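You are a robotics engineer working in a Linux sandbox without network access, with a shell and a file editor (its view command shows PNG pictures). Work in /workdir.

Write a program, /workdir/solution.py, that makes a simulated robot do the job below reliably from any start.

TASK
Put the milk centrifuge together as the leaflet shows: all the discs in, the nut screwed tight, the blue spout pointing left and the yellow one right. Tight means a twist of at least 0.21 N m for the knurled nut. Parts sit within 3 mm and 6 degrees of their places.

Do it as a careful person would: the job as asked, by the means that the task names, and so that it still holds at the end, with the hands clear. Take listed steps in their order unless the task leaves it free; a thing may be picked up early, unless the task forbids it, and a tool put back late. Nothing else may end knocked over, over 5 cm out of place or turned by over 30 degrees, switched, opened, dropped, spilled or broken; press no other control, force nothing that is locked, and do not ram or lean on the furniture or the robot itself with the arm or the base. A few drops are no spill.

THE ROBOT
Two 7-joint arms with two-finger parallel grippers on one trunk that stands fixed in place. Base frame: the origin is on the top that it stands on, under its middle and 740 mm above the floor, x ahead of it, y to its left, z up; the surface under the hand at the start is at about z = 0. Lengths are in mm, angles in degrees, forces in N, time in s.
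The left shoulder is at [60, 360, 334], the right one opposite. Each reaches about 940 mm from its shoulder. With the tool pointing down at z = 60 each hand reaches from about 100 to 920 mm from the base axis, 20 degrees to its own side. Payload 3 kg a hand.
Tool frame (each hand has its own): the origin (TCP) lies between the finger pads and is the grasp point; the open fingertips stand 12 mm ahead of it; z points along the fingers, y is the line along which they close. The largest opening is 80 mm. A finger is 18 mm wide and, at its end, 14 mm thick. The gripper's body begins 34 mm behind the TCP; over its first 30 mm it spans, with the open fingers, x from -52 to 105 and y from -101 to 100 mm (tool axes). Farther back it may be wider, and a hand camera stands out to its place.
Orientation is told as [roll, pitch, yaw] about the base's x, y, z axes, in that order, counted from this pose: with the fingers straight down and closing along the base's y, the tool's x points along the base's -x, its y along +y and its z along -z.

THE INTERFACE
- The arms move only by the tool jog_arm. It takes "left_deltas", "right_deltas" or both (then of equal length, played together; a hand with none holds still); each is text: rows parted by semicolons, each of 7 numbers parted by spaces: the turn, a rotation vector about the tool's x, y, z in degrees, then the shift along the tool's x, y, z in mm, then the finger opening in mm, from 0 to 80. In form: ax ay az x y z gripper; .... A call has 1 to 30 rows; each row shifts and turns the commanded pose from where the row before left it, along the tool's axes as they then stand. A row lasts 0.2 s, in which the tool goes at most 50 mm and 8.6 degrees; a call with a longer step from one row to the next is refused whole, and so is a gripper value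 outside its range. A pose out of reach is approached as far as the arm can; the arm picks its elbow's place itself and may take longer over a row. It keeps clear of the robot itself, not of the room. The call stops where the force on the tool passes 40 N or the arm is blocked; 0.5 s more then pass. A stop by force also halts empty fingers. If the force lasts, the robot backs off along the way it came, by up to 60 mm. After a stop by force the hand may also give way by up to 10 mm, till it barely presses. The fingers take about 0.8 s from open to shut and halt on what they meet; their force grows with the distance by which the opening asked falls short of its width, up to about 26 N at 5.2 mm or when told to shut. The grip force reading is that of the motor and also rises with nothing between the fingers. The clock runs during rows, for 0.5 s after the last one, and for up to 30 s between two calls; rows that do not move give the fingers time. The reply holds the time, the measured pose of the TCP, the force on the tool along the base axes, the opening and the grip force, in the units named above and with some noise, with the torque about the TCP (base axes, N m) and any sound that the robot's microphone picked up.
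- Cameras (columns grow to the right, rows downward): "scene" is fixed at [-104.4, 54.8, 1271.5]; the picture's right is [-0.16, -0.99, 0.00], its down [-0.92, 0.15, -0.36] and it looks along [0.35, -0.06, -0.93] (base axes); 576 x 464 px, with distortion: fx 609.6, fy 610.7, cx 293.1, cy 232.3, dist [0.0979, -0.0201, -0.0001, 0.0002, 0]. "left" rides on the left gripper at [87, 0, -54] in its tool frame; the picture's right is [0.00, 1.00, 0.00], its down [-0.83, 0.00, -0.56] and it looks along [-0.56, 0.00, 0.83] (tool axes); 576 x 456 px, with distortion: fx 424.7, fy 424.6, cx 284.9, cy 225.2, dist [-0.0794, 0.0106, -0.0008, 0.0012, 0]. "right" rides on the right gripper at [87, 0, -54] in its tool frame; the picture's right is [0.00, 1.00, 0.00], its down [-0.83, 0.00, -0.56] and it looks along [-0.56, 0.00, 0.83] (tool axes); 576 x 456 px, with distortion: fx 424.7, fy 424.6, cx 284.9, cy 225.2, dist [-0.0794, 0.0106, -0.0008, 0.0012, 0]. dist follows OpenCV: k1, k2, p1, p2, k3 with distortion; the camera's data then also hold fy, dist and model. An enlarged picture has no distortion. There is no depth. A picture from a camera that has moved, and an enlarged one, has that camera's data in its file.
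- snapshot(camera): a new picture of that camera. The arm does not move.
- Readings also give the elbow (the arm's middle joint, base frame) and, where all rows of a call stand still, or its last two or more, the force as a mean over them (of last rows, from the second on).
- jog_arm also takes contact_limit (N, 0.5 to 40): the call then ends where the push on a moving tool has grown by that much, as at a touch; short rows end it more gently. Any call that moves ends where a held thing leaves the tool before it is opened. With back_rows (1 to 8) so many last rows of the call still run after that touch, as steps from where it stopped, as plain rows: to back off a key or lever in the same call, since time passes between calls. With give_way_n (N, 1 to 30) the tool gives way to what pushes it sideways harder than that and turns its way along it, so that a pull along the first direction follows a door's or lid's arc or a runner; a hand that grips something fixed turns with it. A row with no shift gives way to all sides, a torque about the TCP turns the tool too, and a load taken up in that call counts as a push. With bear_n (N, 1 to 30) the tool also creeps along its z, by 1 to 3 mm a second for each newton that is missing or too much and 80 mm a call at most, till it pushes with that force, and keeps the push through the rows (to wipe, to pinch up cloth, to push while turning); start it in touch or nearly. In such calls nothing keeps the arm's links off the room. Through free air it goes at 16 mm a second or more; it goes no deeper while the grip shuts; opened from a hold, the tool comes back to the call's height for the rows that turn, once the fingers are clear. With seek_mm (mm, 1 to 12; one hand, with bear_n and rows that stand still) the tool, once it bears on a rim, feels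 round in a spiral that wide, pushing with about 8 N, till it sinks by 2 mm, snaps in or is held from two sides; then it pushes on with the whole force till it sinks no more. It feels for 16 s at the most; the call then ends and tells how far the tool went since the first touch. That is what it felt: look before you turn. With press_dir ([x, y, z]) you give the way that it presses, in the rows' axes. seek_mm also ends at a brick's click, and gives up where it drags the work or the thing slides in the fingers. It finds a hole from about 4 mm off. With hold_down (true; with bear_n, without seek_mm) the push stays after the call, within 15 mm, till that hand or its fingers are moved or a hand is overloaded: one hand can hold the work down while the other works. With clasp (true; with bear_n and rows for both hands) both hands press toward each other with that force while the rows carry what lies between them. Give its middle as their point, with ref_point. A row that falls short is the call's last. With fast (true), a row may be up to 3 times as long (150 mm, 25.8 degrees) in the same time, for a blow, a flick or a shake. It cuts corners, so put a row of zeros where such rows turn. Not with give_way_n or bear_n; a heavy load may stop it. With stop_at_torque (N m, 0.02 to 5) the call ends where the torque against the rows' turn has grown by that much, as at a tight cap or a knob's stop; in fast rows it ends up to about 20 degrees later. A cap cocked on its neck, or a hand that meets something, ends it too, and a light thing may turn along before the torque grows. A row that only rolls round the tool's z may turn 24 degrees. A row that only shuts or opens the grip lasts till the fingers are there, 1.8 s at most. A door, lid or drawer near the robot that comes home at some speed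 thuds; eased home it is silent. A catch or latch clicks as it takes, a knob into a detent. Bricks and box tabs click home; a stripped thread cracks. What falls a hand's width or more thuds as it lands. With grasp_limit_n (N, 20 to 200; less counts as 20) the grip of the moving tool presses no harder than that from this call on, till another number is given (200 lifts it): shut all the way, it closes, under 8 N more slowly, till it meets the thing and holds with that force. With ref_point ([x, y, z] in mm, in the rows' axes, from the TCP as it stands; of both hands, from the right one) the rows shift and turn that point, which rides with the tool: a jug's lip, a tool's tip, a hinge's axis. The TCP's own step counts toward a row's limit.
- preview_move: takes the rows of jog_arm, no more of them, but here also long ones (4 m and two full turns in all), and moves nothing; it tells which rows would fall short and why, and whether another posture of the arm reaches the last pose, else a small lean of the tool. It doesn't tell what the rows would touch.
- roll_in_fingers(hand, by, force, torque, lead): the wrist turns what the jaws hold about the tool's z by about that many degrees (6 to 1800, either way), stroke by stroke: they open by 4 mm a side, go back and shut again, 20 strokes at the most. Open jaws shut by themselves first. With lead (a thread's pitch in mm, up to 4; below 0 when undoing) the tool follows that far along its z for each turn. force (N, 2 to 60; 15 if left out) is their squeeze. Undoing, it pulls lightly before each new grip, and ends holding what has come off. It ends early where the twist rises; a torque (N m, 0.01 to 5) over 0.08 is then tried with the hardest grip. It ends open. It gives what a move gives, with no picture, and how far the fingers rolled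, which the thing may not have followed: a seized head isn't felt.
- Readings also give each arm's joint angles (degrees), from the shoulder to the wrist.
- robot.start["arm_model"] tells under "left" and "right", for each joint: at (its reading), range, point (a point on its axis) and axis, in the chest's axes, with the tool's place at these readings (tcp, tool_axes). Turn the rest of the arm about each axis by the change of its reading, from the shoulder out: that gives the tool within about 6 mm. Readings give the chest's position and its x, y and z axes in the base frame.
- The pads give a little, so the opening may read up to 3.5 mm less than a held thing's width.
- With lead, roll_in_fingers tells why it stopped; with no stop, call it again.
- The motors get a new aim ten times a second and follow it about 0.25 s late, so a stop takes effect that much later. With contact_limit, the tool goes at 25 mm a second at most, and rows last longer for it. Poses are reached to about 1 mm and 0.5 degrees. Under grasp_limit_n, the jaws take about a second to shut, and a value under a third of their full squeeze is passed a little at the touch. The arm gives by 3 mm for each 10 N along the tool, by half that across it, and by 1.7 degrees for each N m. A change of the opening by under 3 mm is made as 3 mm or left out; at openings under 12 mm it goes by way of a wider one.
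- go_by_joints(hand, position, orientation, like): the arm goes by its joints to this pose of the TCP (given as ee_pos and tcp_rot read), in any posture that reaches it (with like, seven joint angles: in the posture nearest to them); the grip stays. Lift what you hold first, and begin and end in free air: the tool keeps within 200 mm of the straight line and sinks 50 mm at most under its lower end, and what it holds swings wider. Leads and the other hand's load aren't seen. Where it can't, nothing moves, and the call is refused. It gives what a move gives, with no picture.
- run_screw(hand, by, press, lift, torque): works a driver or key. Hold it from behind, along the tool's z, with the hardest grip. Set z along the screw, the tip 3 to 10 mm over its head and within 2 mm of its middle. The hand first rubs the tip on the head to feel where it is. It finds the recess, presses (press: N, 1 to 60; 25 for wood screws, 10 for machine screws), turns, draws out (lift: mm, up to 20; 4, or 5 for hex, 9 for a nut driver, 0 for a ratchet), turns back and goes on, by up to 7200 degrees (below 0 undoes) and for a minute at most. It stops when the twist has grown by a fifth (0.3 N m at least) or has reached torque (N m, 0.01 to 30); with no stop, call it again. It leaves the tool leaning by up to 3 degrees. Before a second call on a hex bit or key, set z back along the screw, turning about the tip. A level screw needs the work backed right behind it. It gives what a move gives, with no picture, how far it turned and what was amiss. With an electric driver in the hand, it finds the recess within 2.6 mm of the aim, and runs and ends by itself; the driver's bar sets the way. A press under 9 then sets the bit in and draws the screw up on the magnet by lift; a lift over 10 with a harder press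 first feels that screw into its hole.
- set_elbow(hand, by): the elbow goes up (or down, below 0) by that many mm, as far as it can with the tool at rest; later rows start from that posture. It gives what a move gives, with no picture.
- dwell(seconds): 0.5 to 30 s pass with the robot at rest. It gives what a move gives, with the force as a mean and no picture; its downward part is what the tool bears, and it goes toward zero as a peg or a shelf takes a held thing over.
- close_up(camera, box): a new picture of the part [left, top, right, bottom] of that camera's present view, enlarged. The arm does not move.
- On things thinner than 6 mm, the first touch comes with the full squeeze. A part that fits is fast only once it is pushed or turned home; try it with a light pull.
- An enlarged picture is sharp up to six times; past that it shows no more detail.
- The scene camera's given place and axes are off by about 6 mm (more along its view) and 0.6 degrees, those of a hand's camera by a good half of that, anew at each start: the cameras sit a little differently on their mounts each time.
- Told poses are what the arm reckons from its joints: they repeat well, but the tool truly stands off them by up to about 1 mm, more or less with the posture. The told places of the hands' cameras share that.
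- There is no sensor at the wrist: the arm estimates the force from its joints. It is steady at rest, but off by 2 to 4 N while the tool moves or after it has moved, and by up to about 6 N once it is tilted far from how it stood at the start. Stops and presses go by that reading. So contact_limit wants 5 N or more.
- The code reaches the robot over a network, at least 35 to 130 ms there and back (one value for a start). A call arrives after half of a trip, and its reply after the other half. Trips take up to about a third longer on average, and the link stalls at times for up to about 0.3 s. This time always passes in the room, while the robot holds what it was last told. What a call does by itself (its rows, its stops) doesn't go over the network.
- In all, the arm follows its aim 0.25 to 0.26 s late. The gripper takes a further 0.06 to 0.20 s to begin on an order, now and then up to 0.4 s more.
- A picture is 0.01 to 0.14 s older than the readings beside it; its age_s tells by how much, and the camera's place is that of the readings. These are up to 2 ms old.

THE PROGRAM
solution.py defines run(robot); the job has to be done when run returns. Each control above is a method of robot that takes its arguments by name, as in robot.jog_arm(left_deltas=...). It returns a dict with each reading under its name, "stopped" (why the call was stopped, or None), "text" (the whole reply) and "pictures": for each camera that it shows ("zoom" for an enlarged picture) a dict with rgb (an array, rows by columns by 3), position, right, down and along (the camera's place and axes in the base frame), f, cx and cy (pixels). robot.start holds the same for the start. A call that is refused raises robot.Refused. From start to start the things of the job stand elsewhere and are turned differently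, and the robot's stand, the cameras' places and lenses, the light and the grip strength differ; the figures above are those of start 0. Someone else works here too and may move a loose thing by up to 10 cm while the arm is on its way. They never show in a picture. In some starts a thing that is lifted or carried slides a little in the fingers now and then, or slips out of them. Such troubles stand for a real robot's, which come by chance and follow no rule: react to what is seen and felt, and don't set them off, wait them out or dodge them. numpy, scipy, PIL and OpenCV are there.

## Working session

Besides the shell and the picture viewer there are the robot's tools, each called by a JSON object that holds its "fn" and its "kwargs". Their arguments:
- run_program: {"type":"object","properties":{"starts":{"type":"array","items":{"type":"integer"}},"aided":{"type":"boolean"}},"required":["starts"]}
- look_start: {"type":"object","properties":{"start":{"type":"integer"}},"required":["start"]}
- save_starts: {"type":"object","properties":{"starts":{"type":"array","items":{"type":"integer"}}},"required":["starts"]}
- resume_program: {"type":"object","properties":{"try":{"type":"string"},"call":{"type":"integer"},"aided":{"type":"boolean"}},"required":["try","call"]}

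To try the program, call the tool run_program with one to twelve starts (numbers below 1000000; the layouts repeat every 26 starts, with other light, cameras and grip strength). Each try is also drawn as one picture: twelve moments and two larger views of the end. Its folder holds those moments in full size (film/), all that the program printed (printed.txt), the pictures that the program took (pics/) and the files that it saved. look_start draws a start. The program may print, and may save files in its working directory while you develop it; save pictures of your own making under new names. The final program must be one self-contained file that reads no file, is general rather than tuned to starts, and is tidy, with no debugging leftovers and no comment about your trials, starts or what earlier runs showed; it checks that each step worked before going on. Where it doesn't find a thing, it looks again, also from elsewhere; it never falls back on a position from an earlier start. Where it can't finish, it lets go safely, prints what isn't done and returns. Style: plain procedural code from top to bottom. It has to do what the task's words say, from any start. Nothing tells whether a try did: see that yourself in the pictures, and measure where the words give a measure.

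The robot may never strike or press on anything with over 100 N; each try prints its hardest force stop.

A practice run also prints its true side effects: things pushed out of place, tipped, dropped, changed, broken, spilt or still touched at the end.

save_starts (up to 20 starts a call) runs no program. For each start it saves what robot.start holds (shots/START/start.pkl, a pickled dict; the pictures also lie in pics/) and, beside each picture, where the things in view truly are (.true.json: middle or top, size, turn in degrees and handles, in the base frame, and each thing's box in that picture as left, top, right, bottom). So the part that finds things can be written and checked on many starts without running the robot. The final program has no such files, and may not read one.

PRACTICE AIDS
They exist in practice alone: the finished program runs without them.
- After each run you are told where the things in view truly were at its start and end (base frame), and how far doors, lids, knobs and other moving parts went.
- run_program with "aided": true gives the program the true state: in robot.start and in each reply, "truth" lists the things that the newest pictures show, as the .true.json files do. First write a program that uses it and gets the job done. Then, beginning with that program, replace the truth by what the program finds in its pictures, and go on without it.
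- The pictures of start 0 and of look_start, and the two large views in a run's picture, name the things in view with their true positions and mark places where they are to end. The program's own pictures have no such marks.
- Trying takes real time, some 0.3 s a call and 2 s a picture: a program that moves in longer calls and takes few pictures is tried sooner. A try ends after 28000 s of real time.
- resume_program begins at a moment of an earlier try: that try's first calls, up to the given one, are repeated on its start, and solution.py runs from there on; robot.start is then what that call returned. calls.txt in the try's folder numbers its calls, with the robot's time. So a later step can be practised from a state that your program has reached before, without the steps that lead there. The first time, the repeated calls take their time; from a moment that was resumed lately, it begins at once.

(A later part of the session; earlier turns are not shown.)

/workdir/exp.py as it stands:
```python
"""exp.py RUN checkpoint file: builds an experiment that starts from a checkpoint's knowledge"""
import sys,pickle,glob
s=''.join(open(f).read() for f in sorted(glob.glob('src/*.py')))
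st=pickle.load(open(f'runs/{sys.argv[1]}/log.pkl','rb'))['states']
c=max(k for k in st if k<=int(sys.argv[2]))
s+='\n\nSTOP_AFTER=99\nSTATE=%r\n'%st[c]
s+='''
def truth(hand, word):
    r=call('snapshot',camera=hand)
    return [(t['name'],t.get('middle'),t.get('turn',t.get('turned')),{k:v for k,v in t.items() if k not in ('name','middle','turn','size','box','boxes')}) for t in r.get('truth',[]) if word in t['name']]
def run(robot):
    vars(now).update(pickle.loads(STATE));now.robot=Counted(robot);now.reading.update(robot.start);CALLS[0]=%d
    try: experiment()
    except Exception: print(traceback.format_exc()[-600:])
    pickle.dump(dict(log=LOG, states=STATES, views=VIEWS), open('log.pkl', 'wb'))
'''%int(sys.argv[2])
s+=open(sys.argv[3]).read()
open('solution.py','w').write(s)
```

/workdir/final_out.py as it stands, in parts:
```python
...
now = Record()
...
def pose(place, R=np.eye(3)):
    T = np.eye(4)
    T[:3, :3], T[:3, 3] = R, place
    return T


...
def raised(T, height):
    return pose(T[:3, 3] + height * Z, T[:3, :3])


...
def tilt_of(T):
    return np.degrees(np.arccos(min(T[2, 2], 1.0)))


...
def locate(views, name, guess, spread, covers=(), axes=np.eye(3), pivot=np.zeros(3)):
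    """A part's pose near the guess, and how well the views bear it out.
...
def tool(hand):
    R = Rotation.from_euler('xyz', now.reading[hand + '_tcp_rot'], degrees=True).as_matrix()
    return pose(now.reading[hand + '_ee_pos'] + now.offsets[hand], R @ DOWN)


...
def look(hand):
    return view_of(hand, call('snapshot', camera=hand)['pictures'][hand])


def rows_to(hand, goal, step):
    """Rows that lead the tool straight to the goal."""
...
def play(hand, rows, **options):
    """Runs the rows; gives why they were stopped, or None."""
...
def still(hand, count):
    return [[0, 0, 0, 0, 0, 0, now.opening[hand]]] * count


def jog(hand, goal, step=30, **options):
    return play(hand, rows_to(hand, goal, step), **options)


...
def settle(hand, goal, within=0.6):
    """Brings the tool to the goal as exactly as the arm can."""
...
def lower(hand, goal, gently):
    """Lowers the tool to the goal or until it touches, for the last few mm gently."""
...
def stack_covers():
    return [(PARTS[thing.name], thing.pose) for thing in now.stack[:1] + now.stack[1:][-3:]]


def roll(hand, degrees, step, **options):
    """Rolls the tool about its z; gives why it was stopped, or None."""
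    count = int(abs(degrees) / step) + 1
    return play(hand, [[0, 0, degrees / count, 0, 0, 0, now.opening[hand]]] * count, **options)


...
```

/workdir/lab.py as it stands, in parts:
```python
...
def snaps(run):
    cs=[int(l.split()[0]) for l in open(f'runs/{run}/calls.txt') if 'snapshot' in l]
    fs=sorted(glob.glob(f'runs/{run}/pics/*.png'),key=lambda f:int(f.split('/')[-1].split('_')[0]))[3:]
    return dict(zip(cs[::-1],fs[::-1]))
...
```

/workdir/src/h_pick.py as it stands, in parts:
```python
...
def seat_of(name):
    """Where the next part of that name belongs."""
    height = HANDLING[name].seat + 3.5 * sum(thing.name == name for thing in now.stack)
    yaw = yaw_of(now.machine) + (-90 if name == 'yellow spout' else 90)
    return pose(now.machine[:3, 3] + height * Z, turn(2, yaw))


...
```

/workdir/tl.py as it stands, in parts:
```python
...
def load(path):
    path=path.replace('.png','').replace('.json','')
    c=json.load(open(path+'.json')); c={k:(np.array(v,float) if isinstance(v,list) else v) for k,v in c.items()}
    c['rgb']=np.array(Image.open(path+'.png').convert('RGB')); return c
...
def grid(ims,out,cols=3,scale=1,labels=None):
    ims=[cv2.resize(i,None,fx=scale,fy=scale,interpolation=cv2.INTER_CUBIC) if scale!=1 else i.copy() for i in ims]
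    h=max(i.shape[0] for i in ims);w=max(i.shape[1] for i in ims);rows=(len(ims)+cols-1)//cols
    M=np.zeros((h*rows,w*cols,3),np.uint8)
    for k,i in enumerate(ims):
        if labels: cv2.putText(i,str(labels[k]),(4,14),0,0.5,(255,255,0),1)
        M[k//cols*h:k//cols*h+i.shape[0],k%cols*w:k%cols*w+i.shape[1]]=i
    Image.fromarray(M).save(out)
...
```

View /workdir/v/s.png

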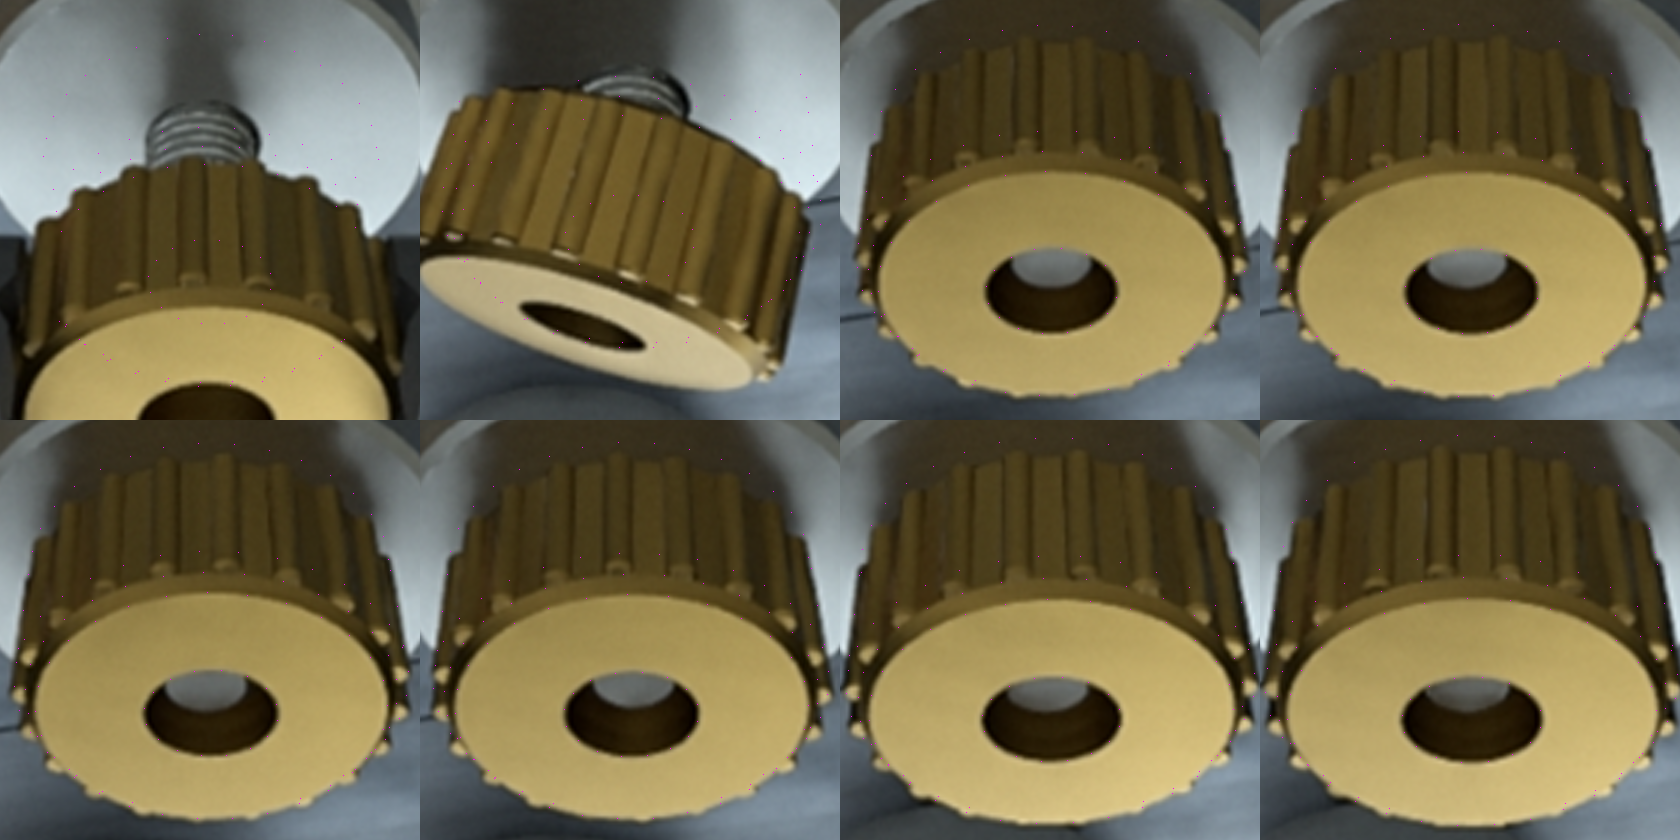

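```bash
cd /workdir && ls runs/026_start0/pics; cat runs/026_start0/printed.txt | head -3; python3 - <<'E'
from PIL import Image
import glob,numpy as np,json
fs=sorted(glob.glob('runs/026_start0/pics/*right.png'))[-3:]
Image.fromarray(np.hstack([np.array(Image.open(f).convert('RGB').crop((160,200,420,456)).resize((520,512),Image.BICUBIC)) for f in fs])).save('v/s.png')
for f in fs: print(f, json.load(open(f[:-4]+'.json')).get('position'))
E
tail -28 runs/026_start0/calls.txt | tr '\n' ';'
```

```text
505_right.json
505_right.png
506_right.json
506_right.png
528_right.json
528_right.png
532_right.json
532_right.png
[]
open ([0.9, -1.5, 0.0], 0.08)
open+10 ([0.6, -0.9, 1.0], 0.11)
runs/026_start0/pics/506_right.png [393.1, -122.5, 223.3]
runs/026_start0/pics/528_right.png [317.2, -186.4, 216.7]
runs/026_start0/pics/532_right.png [317.2, -186.2, 219.3]
460 579.3 s jog_arm;461 579.4 s snapshot;462 579.5 s snapshot;463 580.2 s jog_arm;464 581.6 s jog_arm;465 582.8 s jog_arm;466 584.2 s jog_arm;467 585.8 s jog_arm;468 587.1 s jog_arm;469 588.3 s jog_arm;470 589.7 s jog_arm;471 590.9 s jog_arm;472 592.2 s jog_arm;473 593.4 s jog_arm;474 594.8 s jog_arm;475 596.0 s jog_arm;476 597.3 s jog_arm;477 598.5 s jog_arm;478 599.9 s jog_arm;479 601.1 s jog_arm;480 602.4 s jog_arm;481 603.8 s jog_arm;482 605.2 s jog_arm;483 605.3 s snapshot;484 606.8 s jog_arm;485 608.2 s jog_arm;486 609.6 s jog_arm;487 609.7 s snapshot;
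```

View /workdir/v/s.png

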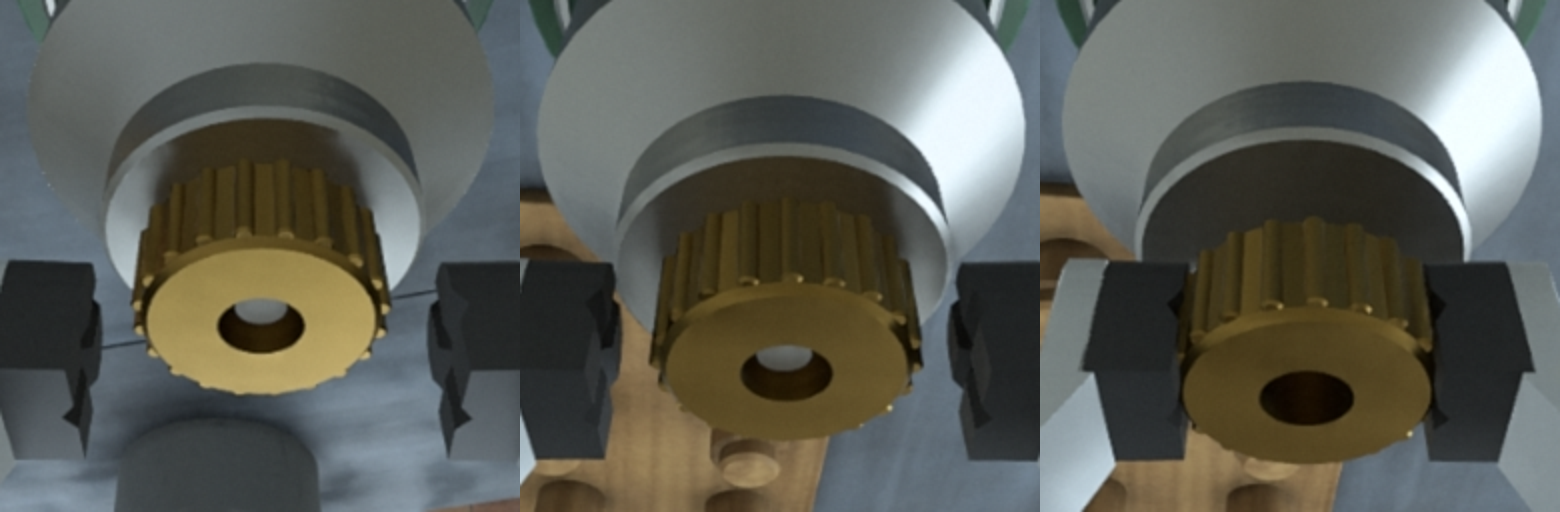

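```bash
cd /workdir && cat > x2.py <<'E'
def fz(hand):
    return round(now.reading[hand+'_force'][2],1)
def experiment():
    hand='right'; now.opening[hand]=0; seat=seat_of('nut')
    grip=np.eye(4);R=tool(hand)[:3,:3]
    g=pose((-0.2,-0.3,14.2),R.T)
    now.held=Record(name='nut',hand=hand,span=32,grip=g,seen=g)
    def foot(): return (tool(hand)@g)[:3,3]-seat[:3,3]
    def nutz():
        v=look(hand);T,s=max((locate([v],'nut',raised(v.tool@g,d),(0.3,0.3,1.5,1,1,0),stack_covers(),pivot=7*Z) for d in (-3,0,3)),key=lambda r:r[1])
        return 'seen %s t%.1f %.2f'%((T-seat)[:3,3],tilt_of(T),s)
    def step(dz,n=1):
        play(hand,[[0,0,0,0,0,-dz/n,0]]*n+still(hand,2))
        return '%.1f/%.1f'%(foot()[2],fz(hand))
    for dx in (0.7,0,-0.7):
        settle(hand,pose(seat[:3,3]+(dx,0,12))@np.linalg.inv(g),0.3)
        print('dx',dx,foot(),nutz())
        out=[]
        for k in range(8):
            out.append(step(-1))
            if fz(hand)>9: break
        print(' down',*out,foot(),nutz())
        print(' up',*[step(1) for k in range(len(out)+1)],nutz())
E
python3 exp.py 025_start0 446 x2.py
```

```text
(no output)
```

{"fn": "resume_program", "kwargs": {"try": "025_start0", "call": 446}}

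```text
start 0: the program ran to its end; ended at 619 s after 62 calls; force stops 2, the hardest at 40 N; side effects: skimmer nut is still touched; picture: runs/027_start0/film.png
truly, at the start (base frame, mm): bowl base middle [509.0, 10.0, 28.0], turned 114.0 degrees; rubber ring middle [609.0, 452.0, 4.0], turned 42.0 degrees; feed cone middle [534.0, 328.0, 24.0], turned -1.0 degrees; cone disc middle [215.0, 288.0, 7.0], turned 165.0 degrees; cone disc middle [299.0, 231.0, 25.0], turned -90.0 degrees; cone disc middle [299.0, 149.0, 25.0], turned -90.0 degrees; cone disc middle [259.0, 22.0, 11.0], turned 141.0 degrees; cone disc middle [381.0, 313.0, 25.0], turned -90.0 degrees; cone disc middle [381.0, 231.0, 25.0], turned -90.0 degrees; cone disc middle [381.0, 149.0, 25.0], turned -90.0 degrees; brass top disc middle [397.0, -3.0, 11.0], turned -42.0 degrees; bowl hood middle [558.0, 218.0, 26.0], turned -132.0 degrees; skim milk spout middle [207.0, -313.0, 26.0], turned -69.0 degrees; cream spout middle [205.0, -540.0, 19.0], turned -143.0 degrees; float chamber middle [445.0, -184.0, 21.0], turned -143.0 degrees; red float middle [616.0, -504.0, 8.0], turned 138.0 degrees
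truly, at the end (base frame, mm): bowl base middle [310.0, -100.0, 110.0], turned 90.0 degrees; rubber ring middle [310.0, -100.0, 92.0], turned -11.0 degrees; feed cone middle [310.0, -100.0, 116.0], turned -59.0 degrees; bowl hood middle [310.0, -100.0, 122.0], turned 168.0 degrees; skim milk spout middle [207.0, -313.0, 26.0], turned -69.0 degrees; cream spout middle [205.0, -540.0, 19.0], turned -143.0 degrees; red float middle [616.0, -504.0, 8.0], turned 138.0 degrees; milk bowl middle [476.0, -425.0, 36.0], turned -85.0 degrees; tap plug middle [605.0, -368.0, 41.0], turned 60.0 degrees; knurled nut middle [313.0, -102.0, 169.0], turned 60.0 degrees; draining board middle [340.0, 190.0, 18.0], turned -90.0 degrees; tap holder middle [545.0, -300.0, 11.0], turned -90.0 degrees; leaflet middle [689.0, -114.0, 133.0], turned -90.0 degrees
dx 0.7 [ 1.  -0.2 12.2] seen [ 0.8 -0.3 12. ] t0.2 0.44
 down 10.6/0.0 9.4/-0.2 9.4/-0.2 9.4/4.0 9.4/6.7 9.4/9.5 [1.1 0.4 9.4] seen [1.  0.3 8.5] t0.4 0.44
 up 9.4/6.7 9.4/4.2 9.4/1.3 9.4/-2.0 11.3/0.0 12.0/-0.4 12.7/-0.7 seen [ 1.   0.3 11.8] t0.3 0.46
dx 0 [ 0.1 -0.2 12.5] seen [ 0.  -0.3 11.6] t0.4 0.46
 down 11.5/-0.8 10.4/0.2 10.4/0.2 10.3/5.2 9.6/5.4 9.2/7.6 9.2/8.4 9.0/10.9 [1.  0.5 9. ] seen [1.  0.3 5. ] t0.5 0.13
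 up 9.0/8.5 9.0/5.7 9.0/3.2 8.9/0.1 9.8/-0.9 10.3/-1.2 11.7/-1.4 12.3/-1.6 13.3/-1.2 seen [0.8 0.3 9.3] t0.4 0.13
dx -0.7 [-0.7  0.3 11.7] seen [-0.6  0.2  7.7] t0.7 0.13
 down 11.8/-1.1 10.9/0.8 10.9/2.9 10.8/5.0 10.9/7.5 9.8/6.9 8.8/9.0 8.8/11.4 [-0.6  0.4  8.8] seen [-0.6  0.2  3.4] t0.4 0.23
 up 8.8/8.3 8.9/5.8 8.9/3.6 8.9/0.5 9.4/-0.6 10.3/0.2 11.2/0.0 12.0/0.1 13.4/0.4 seen [-0.6 -0.5  8.3] t1.2 0.21
```

```bash
cd /workdir && cat > t38.py <<'E'
from PIL import Image
import glob,numpy as np,sys,tl
fs=sorted(glob.glob(f'runs/{sys.argv[1]}/pics/*.png'),key=lambda f:int(f.split('/')[-1].split('_')[0]))
fs=fs[int(sys.argv[2]):int(sys.argv[3])]
tl.grid([np.array(Image.open(f).convert('RGB').crop((180,236,400,456)).resize((330,330),Image.BICUBIC)) for f in fs],'v/s.png',int(sys.argv[4]) if sys.argv[4:] else 5,1,[f.split('/')[-1] for f in fs])
E
python3 t38.py 027_start0 1 11
```

```text
(no output)
```

View /workdir/v/s.png

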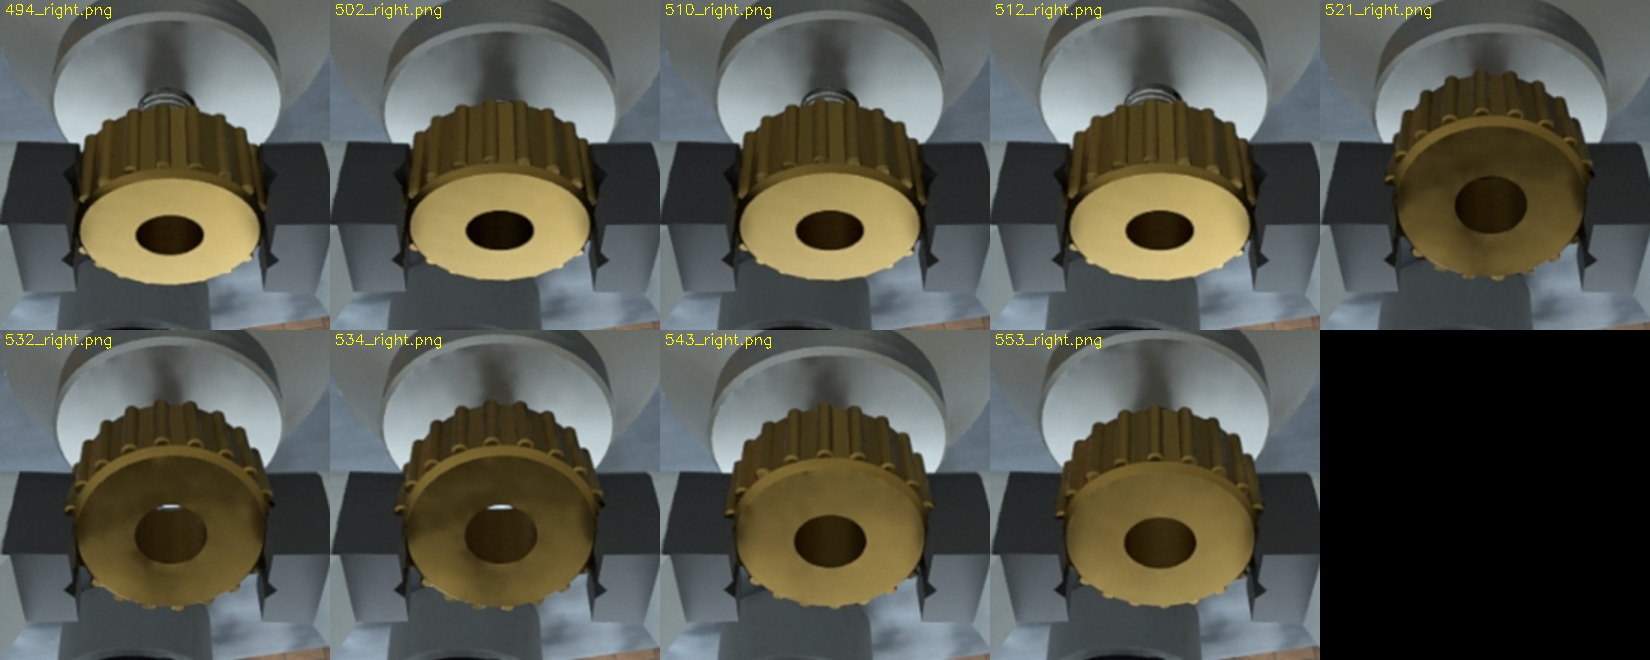

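```bash
cd /workdir && grep -h -A0 "under" runs/02[3-5]*/notes.txt | awk '{print}' | grep -E " 9[56]\.[0-9]\]" | sed 's/.*under//' | awk '{printf "%s;", $0}' | tr -s ' '; echo; for f in runs/02[3-5]*/notes.txt; do awk '/===== nut/{c=1} /===== blue/{c=0} c && /gripped|under|lowered/{printf "%s ", substr($0,index($0," "),28)} c && / nut [0-9]/{if(!n++) printf "%s", substr($0,index($0," "),40)} END{print ""}' $f | tr -s ' '; done; cat > x3.py <<'E'
def fz(hand):
    return round(now.reading[hand+'_force'][2],1)
def experiment():
    hand='right'; now.opening[hand]=0; seat=seat_of('nut')
    R=tool(hand)[:3,:3]
    g=pose((-0.2,-0.3,14.2),R.T)
    now.held=Record(name='nut',hand=hand,span=32,grip=g,seen=g)
    def foot(): return (tool(hand)@g)[:3,3]-seat[:3,3]
    def nutz():
        v=look(hand);T,s=locate([v],'nut',v.tool@g,(0.3,0.3,1.5,2,6,0),stack_covers(),axes=v.tool[:3,:3],pivot=7*Z)
        return 'seen %s t%.1f %.2f'%((T-seat)[:3,3],tilt_of(T),s)
    def at(dx,dy,z): return pose(seat[:3,3]+(dx,dy,z))@np.linalg.inv(g)
    for dx,dy in [(1,0),(1,0.6),(1,1.2),(1,1.8),(1,-0.6),(1,-1.2),(1,-1.8),(1.6,0),(2.2,0),(2.8,0),(0.5,0)]:
        settle(hand,at(dx,dy,12),0.3)
        play(hand,rows_to(hand,at(dx,dy,8.8),0.7)+still(hand,2))
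        print((dx,dy),foot(),fz(hand),nutz())
        jog(hand,raised(tool(hand),4))
    settle(hand,at(1,0,12),0.3);lower(hand,at(1,0,6),4);print('low',foot(),fz(hand))
    for deg in (40,60,120):
        T=tool(hand);jog(hand,raised(T,-1));roll(hand,deg,20);a=foot()[2];f=fz(hand)
        play(hand,[[0,0,0,0,0,-1,0]]*4+still(hand,2));print('turned',deg,'%.1f/%.1f -> %.1f/%.1f'%(a,f,foot()[2],fz(hand)),nutz())
        lower(hand,raised(tool(hand),-5),5);print('low',foot(),fz(hand))
E
python3 exp.py 025_start0 446 x3.py
```

```text
 [-0.1 0.2 95.1] 0.47; [ 0. 0.3 95.3] 0.56; [ 0.7 -0.1 95.4] 0.40; [ 0. 0.2 95.3] 0.55; [-0.1 0.3 95.3] 0.46; [-0. -0.2 95.7] 0.41; [-0.2 -0. 95.3] 0.55; [ 0.7 -0. 95.5] 0.39; [ 0.3 0.2 95.3] 0.45; [-0.7 0.4 95.2] 0.45; [-0.5 -0.2 95.7] 0.40; [-0.4 -0.8 95.3] 0.50; [-0.1 0. 95.4] 0.46; [-0.5 0.2 95.7] 0.52; [-0.1 0.2 95.2] 0.41; [ 0.6 0. 95.7] 0.45; [-0. -0.6 95.5] 0.47; [ 1.3 0.4 95.4] 0.38; [-0.5 0.3 95.2] 0.49; [-0. -0.1 95.5] 0.47; [-0.2 0.2 95.4] 0.53; [ 0.8 -0.6 95.2] 0.35;
 review nut 0.44 0.54 gripped [ 0.6 0.3 14.8] [- gripped [ 0.9 0.4 14.5] [- under [ 0. 0.3 95.3] 0.56 lowered [0.2 0. 9.3] home 
 review nut 0.45 0.11 gripped [-0.4 0.1 13.9] [ under [ 0.7 -0.1 95.4] 0.40 lowered [ 0.6 -0.6 10.4] ho 
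 review nut 0.50 0.57 gripped [ 0. 0. 14.1] [- under [ 0. 0.2 95.3] 0.55 lowered [-0. -0.3 9.2] ho 
 review nut 0.42 0.59 gripped [ 0.3 0.2 13.2] [- under [-0. -0.2 95.7] 0.41 lowered [-0.3 0.1 9.3] ho 
 review nut 0.47 0.58 gripped [ 0.8 -0. 14.5] [- gripped [ 0.2 0.3 13.9] [ under [-0.2 -0. 95.3] 0.55 lowered [0.3 0.5 9.1] home 
 review nut 0.45 0.50 gripped [-0.2 -0.3 14.2] [- under [ 0.7 -0. 95.5] 0.39 lowered [ 0.2 -0.2 9.3] ho 
 review nut 0.49 0.44 gripped [ 0.7 0.2 13.5] [ under [ 0.3 0.2 95.3] 0.45 lowered [ 0.2 -0. 9. ] ho 
 review nut 0.40 0.59 gripped [-0.2 0.2 14.5] [- under [-0.5 -0.2 95.7] 0.40 lowered [-0.7 0.7 9.1] ho 
 review nut 0.40 0.53 gripped [ 0.5 -0.1 14.1] [- under [-0.1 0. 95.4] 0.46 lowered [-0.3 -0.1 9.1] ho 
 review nut 0.45 1.13 gripped [-0.3 0.2 14.4] [ under [-0.5 0.2 95.7] 0.52 lowered [ 0. -0.2 10.8] ho 
 review nut 0.45 1.39 gripped [ 0.3 0.2 13.9] [- gripped [ 0.2 -0.1 14.3] [- under [ 0.6 0. 95.7] 0.45 lowered [0.1 0.1 9.1] home 
 review nut 0.44 0.92 gripped [-0.1 0.4 13.8] [- under [-0. -0.6 95.5] 0.47 lowered [-0.4 -0.1 9.2] ho 
 review nut 0.44 0.34 gripped [ 1. 0.1 13.9] [- under [ 1.3 0.4 95.4] 0.38 lowered [ 0.5 -0.1 9.3] ho 
 review nut 0.43 0.54 gripped [-0.6 -0. 14.3] [ under [-0. -0.1 95.5] 0.47 lowered [0. 0.1 8.5] home 
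 review nut 0.51 0.49 gripped [ 0.5 -0.1 13.9] [- under [-0.2 0.2 95.4] 0.53 lowered [ 0. -0.1 9.4] ho 

 review nut 0.48 0.16 gripped [ 0.2 0.2 14.1] [- under [ 0.8 -0.6 95.2] 0.35 lowered [ 0.4 -0.1 8.8] ho 
```

{"fn": "resume_program", "kwargs": {"try": "025_start0", "call": 446}}

```text
start 0: the program ran to its end; ended at 639 s after 89 calls; force stops 1, the hardest at 40 N; side effects: skimmer nut is still touched; picture: runs/028_start0/film.png
truly, at the start (base frame, mm): bowl base middle [509.0, 10.0, 28.0], turned 114.0 degrees; rubber ring middle [609.0, 452.0, 4.0], turned 42.0 degrees; feed cone middle [534.0, 328.0, 24.0], turned -1.0 degrees; cone disc middle [215.0, 288.0, 7.0], turned 165.0 degrees; cone disc middle [299.0, 231.0, 25.0], turned -90.0 degrees; cone disc middle [299.0, 149.0, 25.0], turned -90.0 degrees; cone disc middle [259.0, 22.0, 11.0], turned 141.0 degrees; cone disc middle [381.0, 313.0, 25.0], turned -90.0 degrees; cone disc middle [381.0, 231.0, 25.0], turned -90.0 degrees; cone disc middle [381.0, 149.0, 25.0], turned -90.0 degrees; brass top disc middle [397.0, -3.0, 11.0], turned -42.0 degrees; bowl hood middle [558.0, 218.0, 26.0], turned -132.0 degrees; skim milk spout middle [207.0, -313.0, 26.0], turned -69.0 degrees; cream spout middle [205.0, -540.0, 19.0], turned -143.0 degrees; float chamber middle [445.0, -184.0, 21.0], turned -143.0 degrees; red float middle [616.0, -504.0, 8.0], turned 138.0 degrees
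truly, at the end (base frame, mm): bowl base middle [310.0, -100.0, 110.0], turned 90.0 degrees; rubber ring middle [310.0, -100.0, 92.0], turned -11.0 degrees; bowl hood middle [310.0, -100.0, 122.0], turned 168.0 degrees; skim milk spout middle [207.0, -313.0, 26.0], turned -69.0 degrees; cream spout middle [205.0, -540.0, 19.0], turned -143.0 degrees; float chamber middle [445.0, -184.0, 21.0], turned -143.0 degrees; red float middle [616.0, -504.0, 8.0], turned 138.0 degrees; milk bowl middle [476.0, -425.0, 36.0], turned -85.0 degrees; tap plug middle [605.0, -368.0, 41.0], turned 60.0 degrees; knurled nut middle [310.0, -99.0, 166.0], turned 171.0 degrees; draining board middle [340.0, 190.0, 18.0], turned -90.0 degrees; tap holder middle [545.0, -300.0, 11.0], turned -90.0 degrees; leaflet middle [689.0, -114.0, 133.0], turned -90.0 degrees
(1, 0) [1.5 0.2 9. ] 0.2 seen [1.4 0.1 8.5] t0.2 0.45
(1, 0.6) [1.1 0.4 9.4] -0.1 seen [1.  0.3 8.8] t0.2 0.43
(1, 1.2) [1.7 1.7 9.6] 0.3 seen [0.5 2.  9.3] t10.1 0.23
(1, 1.8) [1.1 1.7 9.4] 1.6 seen [-0.1  2.   9. ] t10.0 0.23
(1, -0.6) [ 1.  -0.4  9.6] 2.4 seen [-0.3 -0.1  9.3] t10.1 0.22
(1, -1.2) [ 1.8 -1.5  9.7] 1.6 seen [ 0.6 -1.3  9.4] t9.9 0.25
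(1, -1.8) [ 0.7 -1.9 10.3] 1.1 seen [-0.5 -1.7 10. ] t9.9 0.21
(1.6, 0) [ 1.  -0.1  9.5] 0.7 seen [-0.7  0.2  8.9] t14.8 0.37
(2.2, 0) [ 2.4 -0.3  9.6] 2.2 seen [ 1.2 -0.2  9.3] t9.9 0.21
(2.8, 0) [2.1 0.5 9.3] 2.3 seen [0.3 0.8 8.7] t14.8 0.38
(0.5, 0) [1.  0.2 9.4] 0.9 seen [-0.2  0.3  9.2] t9.8 0.22
low [0.9 0.1 9.3] 0.7
turned 40 9.3/3.7 -> 12.5/-0.7 seen [ 0.5  1.3 12.2] t9.5 0.28
low [1.2 0.3 9.5] 3.1
turned 60 8.7/5.0 -> 9.4/0.8 seen [ 0.2 -0.7  9.3] t5.2 0.46
low [ 0.6 -0.1  9. ] 1.8
turned 120 9.1/2.6 -> 12.0/-1.7 seen [ 1.  -0.3 12.1] t5.3 0.46
low [ 1.1 -0.5 10. ] 1.1
```

```bash
cd /workdir && for f in runs/02[0-5]*/notes.txt; do echo -n "$(echo $f | cut -c7-16) "; grep -E "^[0-9|]+ nut [0-9]" $f | sed -E 's/.*\[(.*)\] ([0-9.]+) .*/\1 \2/' | awk '{printf "%s(%s) ", $3, substr($4,3)} END{print ""}'; done; grep -h "   then" runs/02[0-5]*/notes.txt | sed -E 's/.*, (.*)\] .*/\1/' | tr '\n' ' '
```

```text
20_start0/ 7.7(37) 6.9(39) 6.1(39) 4.9(36) 4.(36) 3.2(38) 2.3(39) 1.2(35) 0.7(37) 0.2(35) -0.4(38) 
20_start4/ 7.9(34) 7.(33) 5.9(32) 5.1(33) 4.1(34) 3.1(32) 2.2(31) 1.5(31) 0.4(34) 0.2(32) -0.2(36) 
21_start1/ 8.2(33) 7.3(31) 6.4(33) 5.4(33) 4.5(35) 3.6(35) 2.9(34) 2.(34) 1.(34) 0.1(35) 0.2(35) 0.1(36) 0.1(34) 
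22_start10 8.1(39) 7.(37) 6.(37) 5.1(37) 4.(39) 3.1(38) 2.5(37) 1.5(37) 0.7(38) -0.3(34) -0.4(35) -0.5(35) 
22_start11 7.9(35) 7.1(32) 6.1(37) 5.3(40) 4.4(39) 3.6(34) 2.4(36) 1.8(38) 1.(35) 0.1(39) -0.2(37) -0.2(38) 
22_start12 7.7(33) 6.7(35) 6.(35) 5.2(33) 4.(33) 3.(33) 2.(37) 1.3(36) 0.5(33) -0.6(35) -0.5(31) 
23_start12 7.5(33) 6.5(33) 5.5(36) 4.7(36) 4.1(35) 3.1(33) 2.2(34) 1.4(35) -0.(34) -0.5(33) -0.6(32) -0.8(35) -0.8(32) 
23_start9/ 7.8(36) 7.2(42) 6.1(40) 5.3(39) 4.1(40) 3.4(39) 2.3(42) 1.5(41) 0.5(41) 0.(44) -0.2(42) -0.6(40) 
24_start13 7.8(42) 6.7(37) 5.9(39) 5.(37) 4.1(41) 3.(36) 2.1(37) 1.2(36) 0.9(36) 0.3(38) -0.4(36) -0.5(37) 
24_start3/ 7.8(30) 6.9(31) 6.4(34) 5.2(28) 4.3(30) 3.6(31) 2.5(34) 1.5(31) 0.6(32) -0.1(31) -0.1(34) 
24_start7/ 8.1(33) 7.3(36) 6.2(36) 5.1(32) 4.2(32) 3.5(34) 2.8(34) 1.5(31) 0.3(31) 0.3(33) -0.2(33) 
25_start0/ 5.4(07) 5.6(09) 5.6(08) 4.(13) 2.(15) -0.3(39) -0.3(40) -0.3(41) -0.3(43) 
25_start14 7.9(38) 6.7(38) 5.8(41) 5.3(39) 4.4(40) 3.2(36) 2.5(41) 1.6(40) 0.7(38) -0.3(39) -0.4(39) 
25_start15 4.9(10) 6.2(04) 
25_start16 7.5(29) 6.8(30) 5.9(29) 4.9(29) 4.(32) 3.1(31) 2.3(30) 1.4(32) 0.4(32) -0.2(31) -0.4(30) 
25_start17 8.9(40) 8.(39) 7.(35) 5.8(32) 4.9(35) 4.2(37) 3.1(37) 2.4(35) 1.4(36) 0.8(37) 0.6(35) 0.6(34) 
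25_start18 8.7(24) 7.7(23) 6.7(25) 5.5(23) 4.7(28) 3.8(29) 3.4(26) 1.9(22) 1.3(27) 0.6(24) 0.5(22) 0.4(22) 
25_start19 7.7(39) 6.9(41) 6.2(39) 4.9(38) 4.3(38) 3.2(40) 2.3(41) 1.4(41) 0.5(40) -0.2(41) -0.(44) 
25_start2/ 7.5(36) 6.8(33) 6.(33) 5.(35) 4.2(36) 3.2(35) 2.5(33) 1.5(35) 0.4(40) -0.5(36) -0.1(35) 
25_start4/ 8.(33) 7.(32) 6.2(30) 5.1(32) 4.3(33) 3.4(33) 2.2(31) 1.5(32) 1.(34) -0.2(35) -0.3(33) 
25_start5/ 7.8(41) 7.3(40) 6.2(40) 5.1(39) 4.3(38) 3.1(37) 2.8(42) 1.5(43) 0.7(38) 0.(38) 0.1(40) -0.1(38) 
25_start6/ 
25_start8/ 7.5(39) 6.5(37) 5.7(36) 4.6(37) 3.8(41) 3.(37) 2.(38) 1.(36) 0.5(40) -0.3(36) -0.5(38) 
0.06 0.21 0.17 0.24 0.19 0.33 -0.03 0.0 0.05 -0.03 0.4 0.34 0.02 0.17 0.21 0.07 0.2 -0.12 -0.02 0.26 0.09 0.18 0.22 0.24 0.04 0.24 0.26 0.23 -0.24 0.2 -0.49 -0.53 -0.04 -0.08 -0.39 0.13 0.29 0.07 0.29 0.21 0.14 0.45 0.14 0.23 0.22 -0.19 0.04 0.0 0.49 0.14 0.33 0.23 0.19 0.19 -0.06 0.39 0.49 0.19 0.25 0.17 0.24 0.24 0.23 -0.06 
```

```bash
cd /workdir && awk -F'|' '$1>=108 && $1<=135' runs/025_start16/notes.txt | cut -c1-150 | grep -v "level\|review"; awk -F'|' '$1>=160 && $1<=185' runs/025_start2/notes.txt | cut -c1-150 | grep -v "level\|review"; python3 - <<'E'
from lab import *
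ims=[]
for run,cs in (('025_start16',(110,113,115,118)),('025_start18',(789,792)),('025_start17',(731,)),('025_start2',(170,))):
    S=snaps(run)
    for c in cs:
        c=min(S,key=lambda k:abs(k-c));ims.append((np.array(Image.open(S[c]).convert('RGB')),'%s %d'%(run[9:],c)))
tl.grid([i for i,_ in ims],'v/s.png',4,0.7,[n for _,n in ims])
E
```

```text
110|174|514    lower  0.13
110|174|514 down [0.3 0.2 0.1] [0.6, 2.4, -0.4]
111|176|517 shut 26.00 29.60 [0.5, 2.1, 0.2]
112|176|518 gripped [ 0.6 -0.2 38.4] [-0.3 -0.2 -0.2] 0.52 free [-0.1  0.   0.3] [-0.1  0.4  0. ] 0.53
115|179|523 in hand cone same 0.02 slid 0.05 [-5.7  0.  -2.6] [-0.1 -5.4 -0. ] 24.80
115|179|523 SETBACK the cone has slipped
116|181|525 aside cone [620.  520.2   0. ] 0.00 88.45
118|183|528 in hand cone same 0.03 slid 0.05 [-6.7 -0.4 -1.8] [ 0.2 -6.6 -0. ] 24.80
120|185|530    lower stopped in row 3 (left hand): the force on the tool changed  20.88
123|190|533 ===== cone
125|192|536 plan cone left [-10.1  26.1  -5.7 120.    4.5  34.1  -4. ] pitch 0 span 26.40 101.85 73.47
129|196|540 measured cone [621.  520.5  -0.6] [-0.2  0.2 -0.6] tilt 0.27 0.53
131|197|542 measured cone [621.1 520.4  -0.3] [ 0.2 -0.  -0.2] tilt 0.19 0.53
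134|202|545    lower  0.74
134|202|545 down [-0.   0.8  0.7] [2.3, 1.5, 0.9]
135|203|546 shut 26.00 29.80 [2.2, 1.7, 1.0]
162|231|572 in hand disc same 0.47 slid 0.48 [-0.3 -0.   0.2] [ 0.1 -0.2 -0. ] 56.50
164|232|574 in hand disc same 0.50 slid 0.50 [-0.2 -0.   0.1] [ 0.1 -0.2  0. ] 56.50
164|232|574 under [-0.1 -0.9 91.7] 0.36
167|236|580    lower stopped in row 9 (right hand): the force on the tool changed 8.80
168|238|582    lower stopped in row 2 (right hand): the force on the tool changed 8.60
168|238|582 lowered [ 0.2  0.2 30.1] home 21.48 [0.9, 0.6, 3.5]
170|238|585 in hand disc same 0.05 slid 0.14 [-1.4 -0.1 -1.9] [-0.1 10.  -0. ] 56.50
170|238|585 SETBACK the disc has slipped
171|240|588 aside disc [520.  280.2  -0. ] -30.00 83.65
173|245|595 in hand disc same 0.05 slid 0.40 [ 0.6  0.  -0.3] [-1.5 16.3 -0. ] 56.50
176|249|602    lower stopped in row 6 (right hand): the force on the tool changed 8.64
178|252|605    lower stopped in row 6 (right hand): the force on the tool changed 9.14
181|256|608 ===== disc
183|260|613 plan disc right [ 67.3  21.7  -0.8 129.3   0.6  28.9   6. ] pitch 0 span 58 94.78 6.80
```

View /workdir/v/s.png

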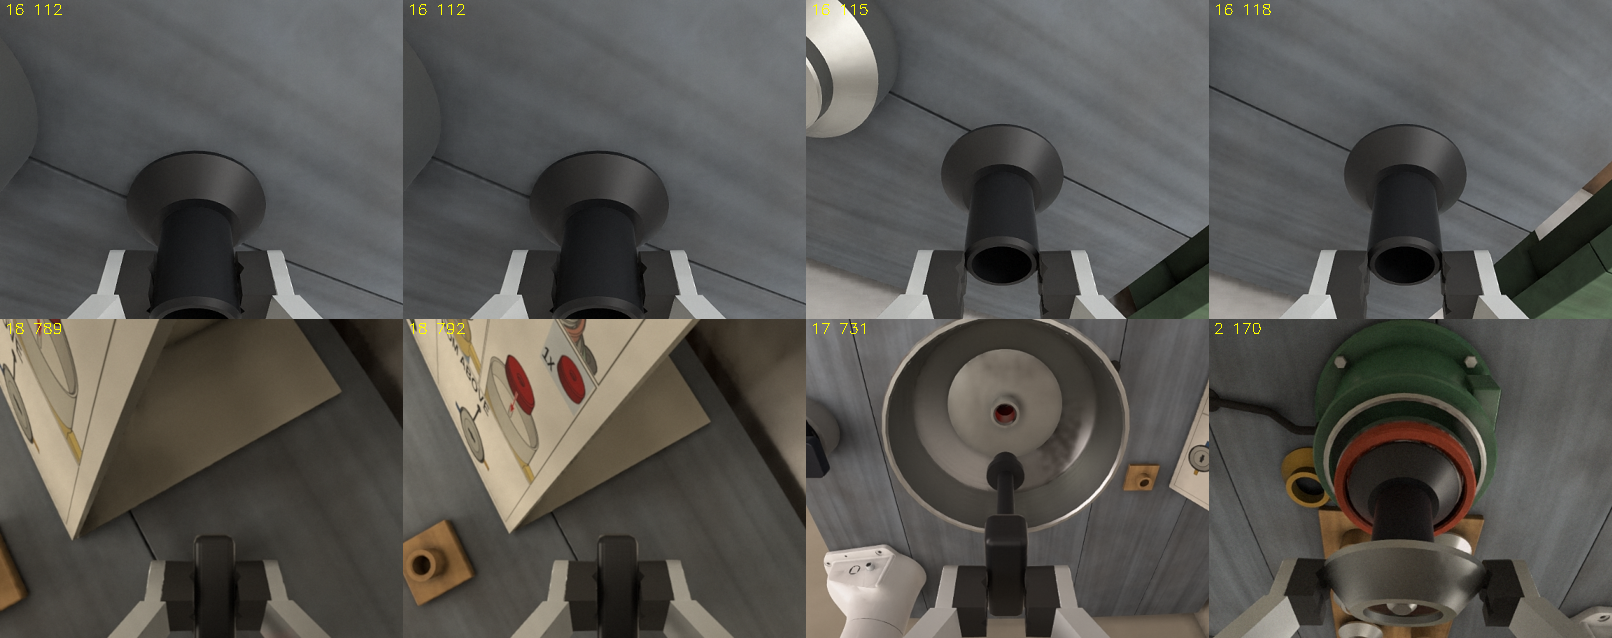

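```bash
cd /workdir; ls; wc -l src/*; cat build.py final.py exp.py
```

```text
ba0.py
ba1.py
build.py
cal0.pkl
exp.py
final.py
final_out.py
hard.pkl
kin.py
lab.py
look1.py
look2.py
mini.py
mont.py
off.py
pics
prof.py
refine.py
runs
shots
show.py
sm.sh
solution.py
src
src_023
start0
t1.py
t10.py
t11.py
t12.py
t13.py
t14.py
t15.py
t16.py
t17.py
t18.py
t19.py
t2.py
t20.py
t21.py
t22.py
t23.py
t24.py
t25.py
t26.py
t27.py
t28.py
t29.py
t3.py
t30.py
t31.py
t32.py
t33.py
t34.py
t35.py
t36.py
t37.py
t38.py
t4.py
t5.py
t6.py
t7.py
t8.py
t9.py
t_survey.py
tl.py
v
x1.py
x2.py
x3.py
x_oracle.py
   86 src/a_head.py
  144 src/b_parts.py
  210 src/c_arm.py
  152 src/d_vision.py
  166 src/e_survey.py
  181 src/f_motion.py
  135 src/g_task.py
  367 src/h_pick.py
  336 src/i_place.py
  103 src/z_dev.py
 1880 total
"""build.py [stop_after] [run call]: writes the development solution.py"""
import sys,pickle,glob
s=''.join(open(f).read() for f in sorted(glob.glob('src/*.py')))
a=sys.argv[1:]
s+='\n\nSTOP_AFTER = %d\n'%(int(a[0]) if a else 99)
if len(a)>1:
    st=pickle.load(open(glob.glob(f'runs/{a[1]}*/log.pkl')[0],'rb'))['states']
    s+='RESUME = (%d, %r)\n'%(int(a[2]),st[int(a[2])])
else: s+='RESUME = None\n'
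open('solution.py','w').write(s)
"""final.py [out]: writes the program without the development lines"""
import sys,glob,re
out=[]
for f in sorted(glob.glob('src/*.py')):
    if 'z_dev' in f: continue
    t=''.join(l for l in open(f) if not re.match(r'\s*(note|note_reply|remember)\(',l))
    out.append(t.strip('\n'))
s='\n\n\n'.join(out)+'\n'
compile(s,'x','exec')
for i,l in enumerate(s.split('\n')):
    if len(l)>120: print('long',i+1,len(l),l[:80])
print(len(s.split('\n')),'lines')
open(sys.argv[1] if sys.argv[1:] else 'final_out.py','w').write(s)
"""exp.py RUN checkpoint file: builds an experiment that starts from a checkpoint's knowledge"""
import sys,pickle,glob
s=''.join(open(f).read() for f in sorted(glob.glob('src/*.py')))
st=pickle.load(open(f'runs/{sys.argv[1]}/log.pkl','rb'))['states']
c=max(k for k in st if k<=int(sys.argv[2]))
s+='\n\nSTOP_AFTER=99\nSTATE=%r\n'%st[c]
s+='''
def truth(hand, word):
    r=call('snapshot',camera=hand)
    return [(t['name'],t.get('middle'),t.get('turn',t.get('turned')),{k:v for k,v in t.items() if k not in ('name','middle','turn','size','box','boxes')}) for t in r.get('truth',[]) if word in t['name']]
def run(robot):
    vars(now).update(pickle.loads(STATE));now.robot=Counted(robot);now.reading.update(robot.start);CALLS[0]=%d
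    try: experiment()
    except Exception: print(traceback.format_exc()[-600:])
    pickle.dump(dict(log=LOG, states=STATES, views=VIEWS), open('log.pkl', 'wb'))
'''%int(sys.argv[2])
s+=open(sys.argv[3]).read()
open('solution.py','w').write(s)
```

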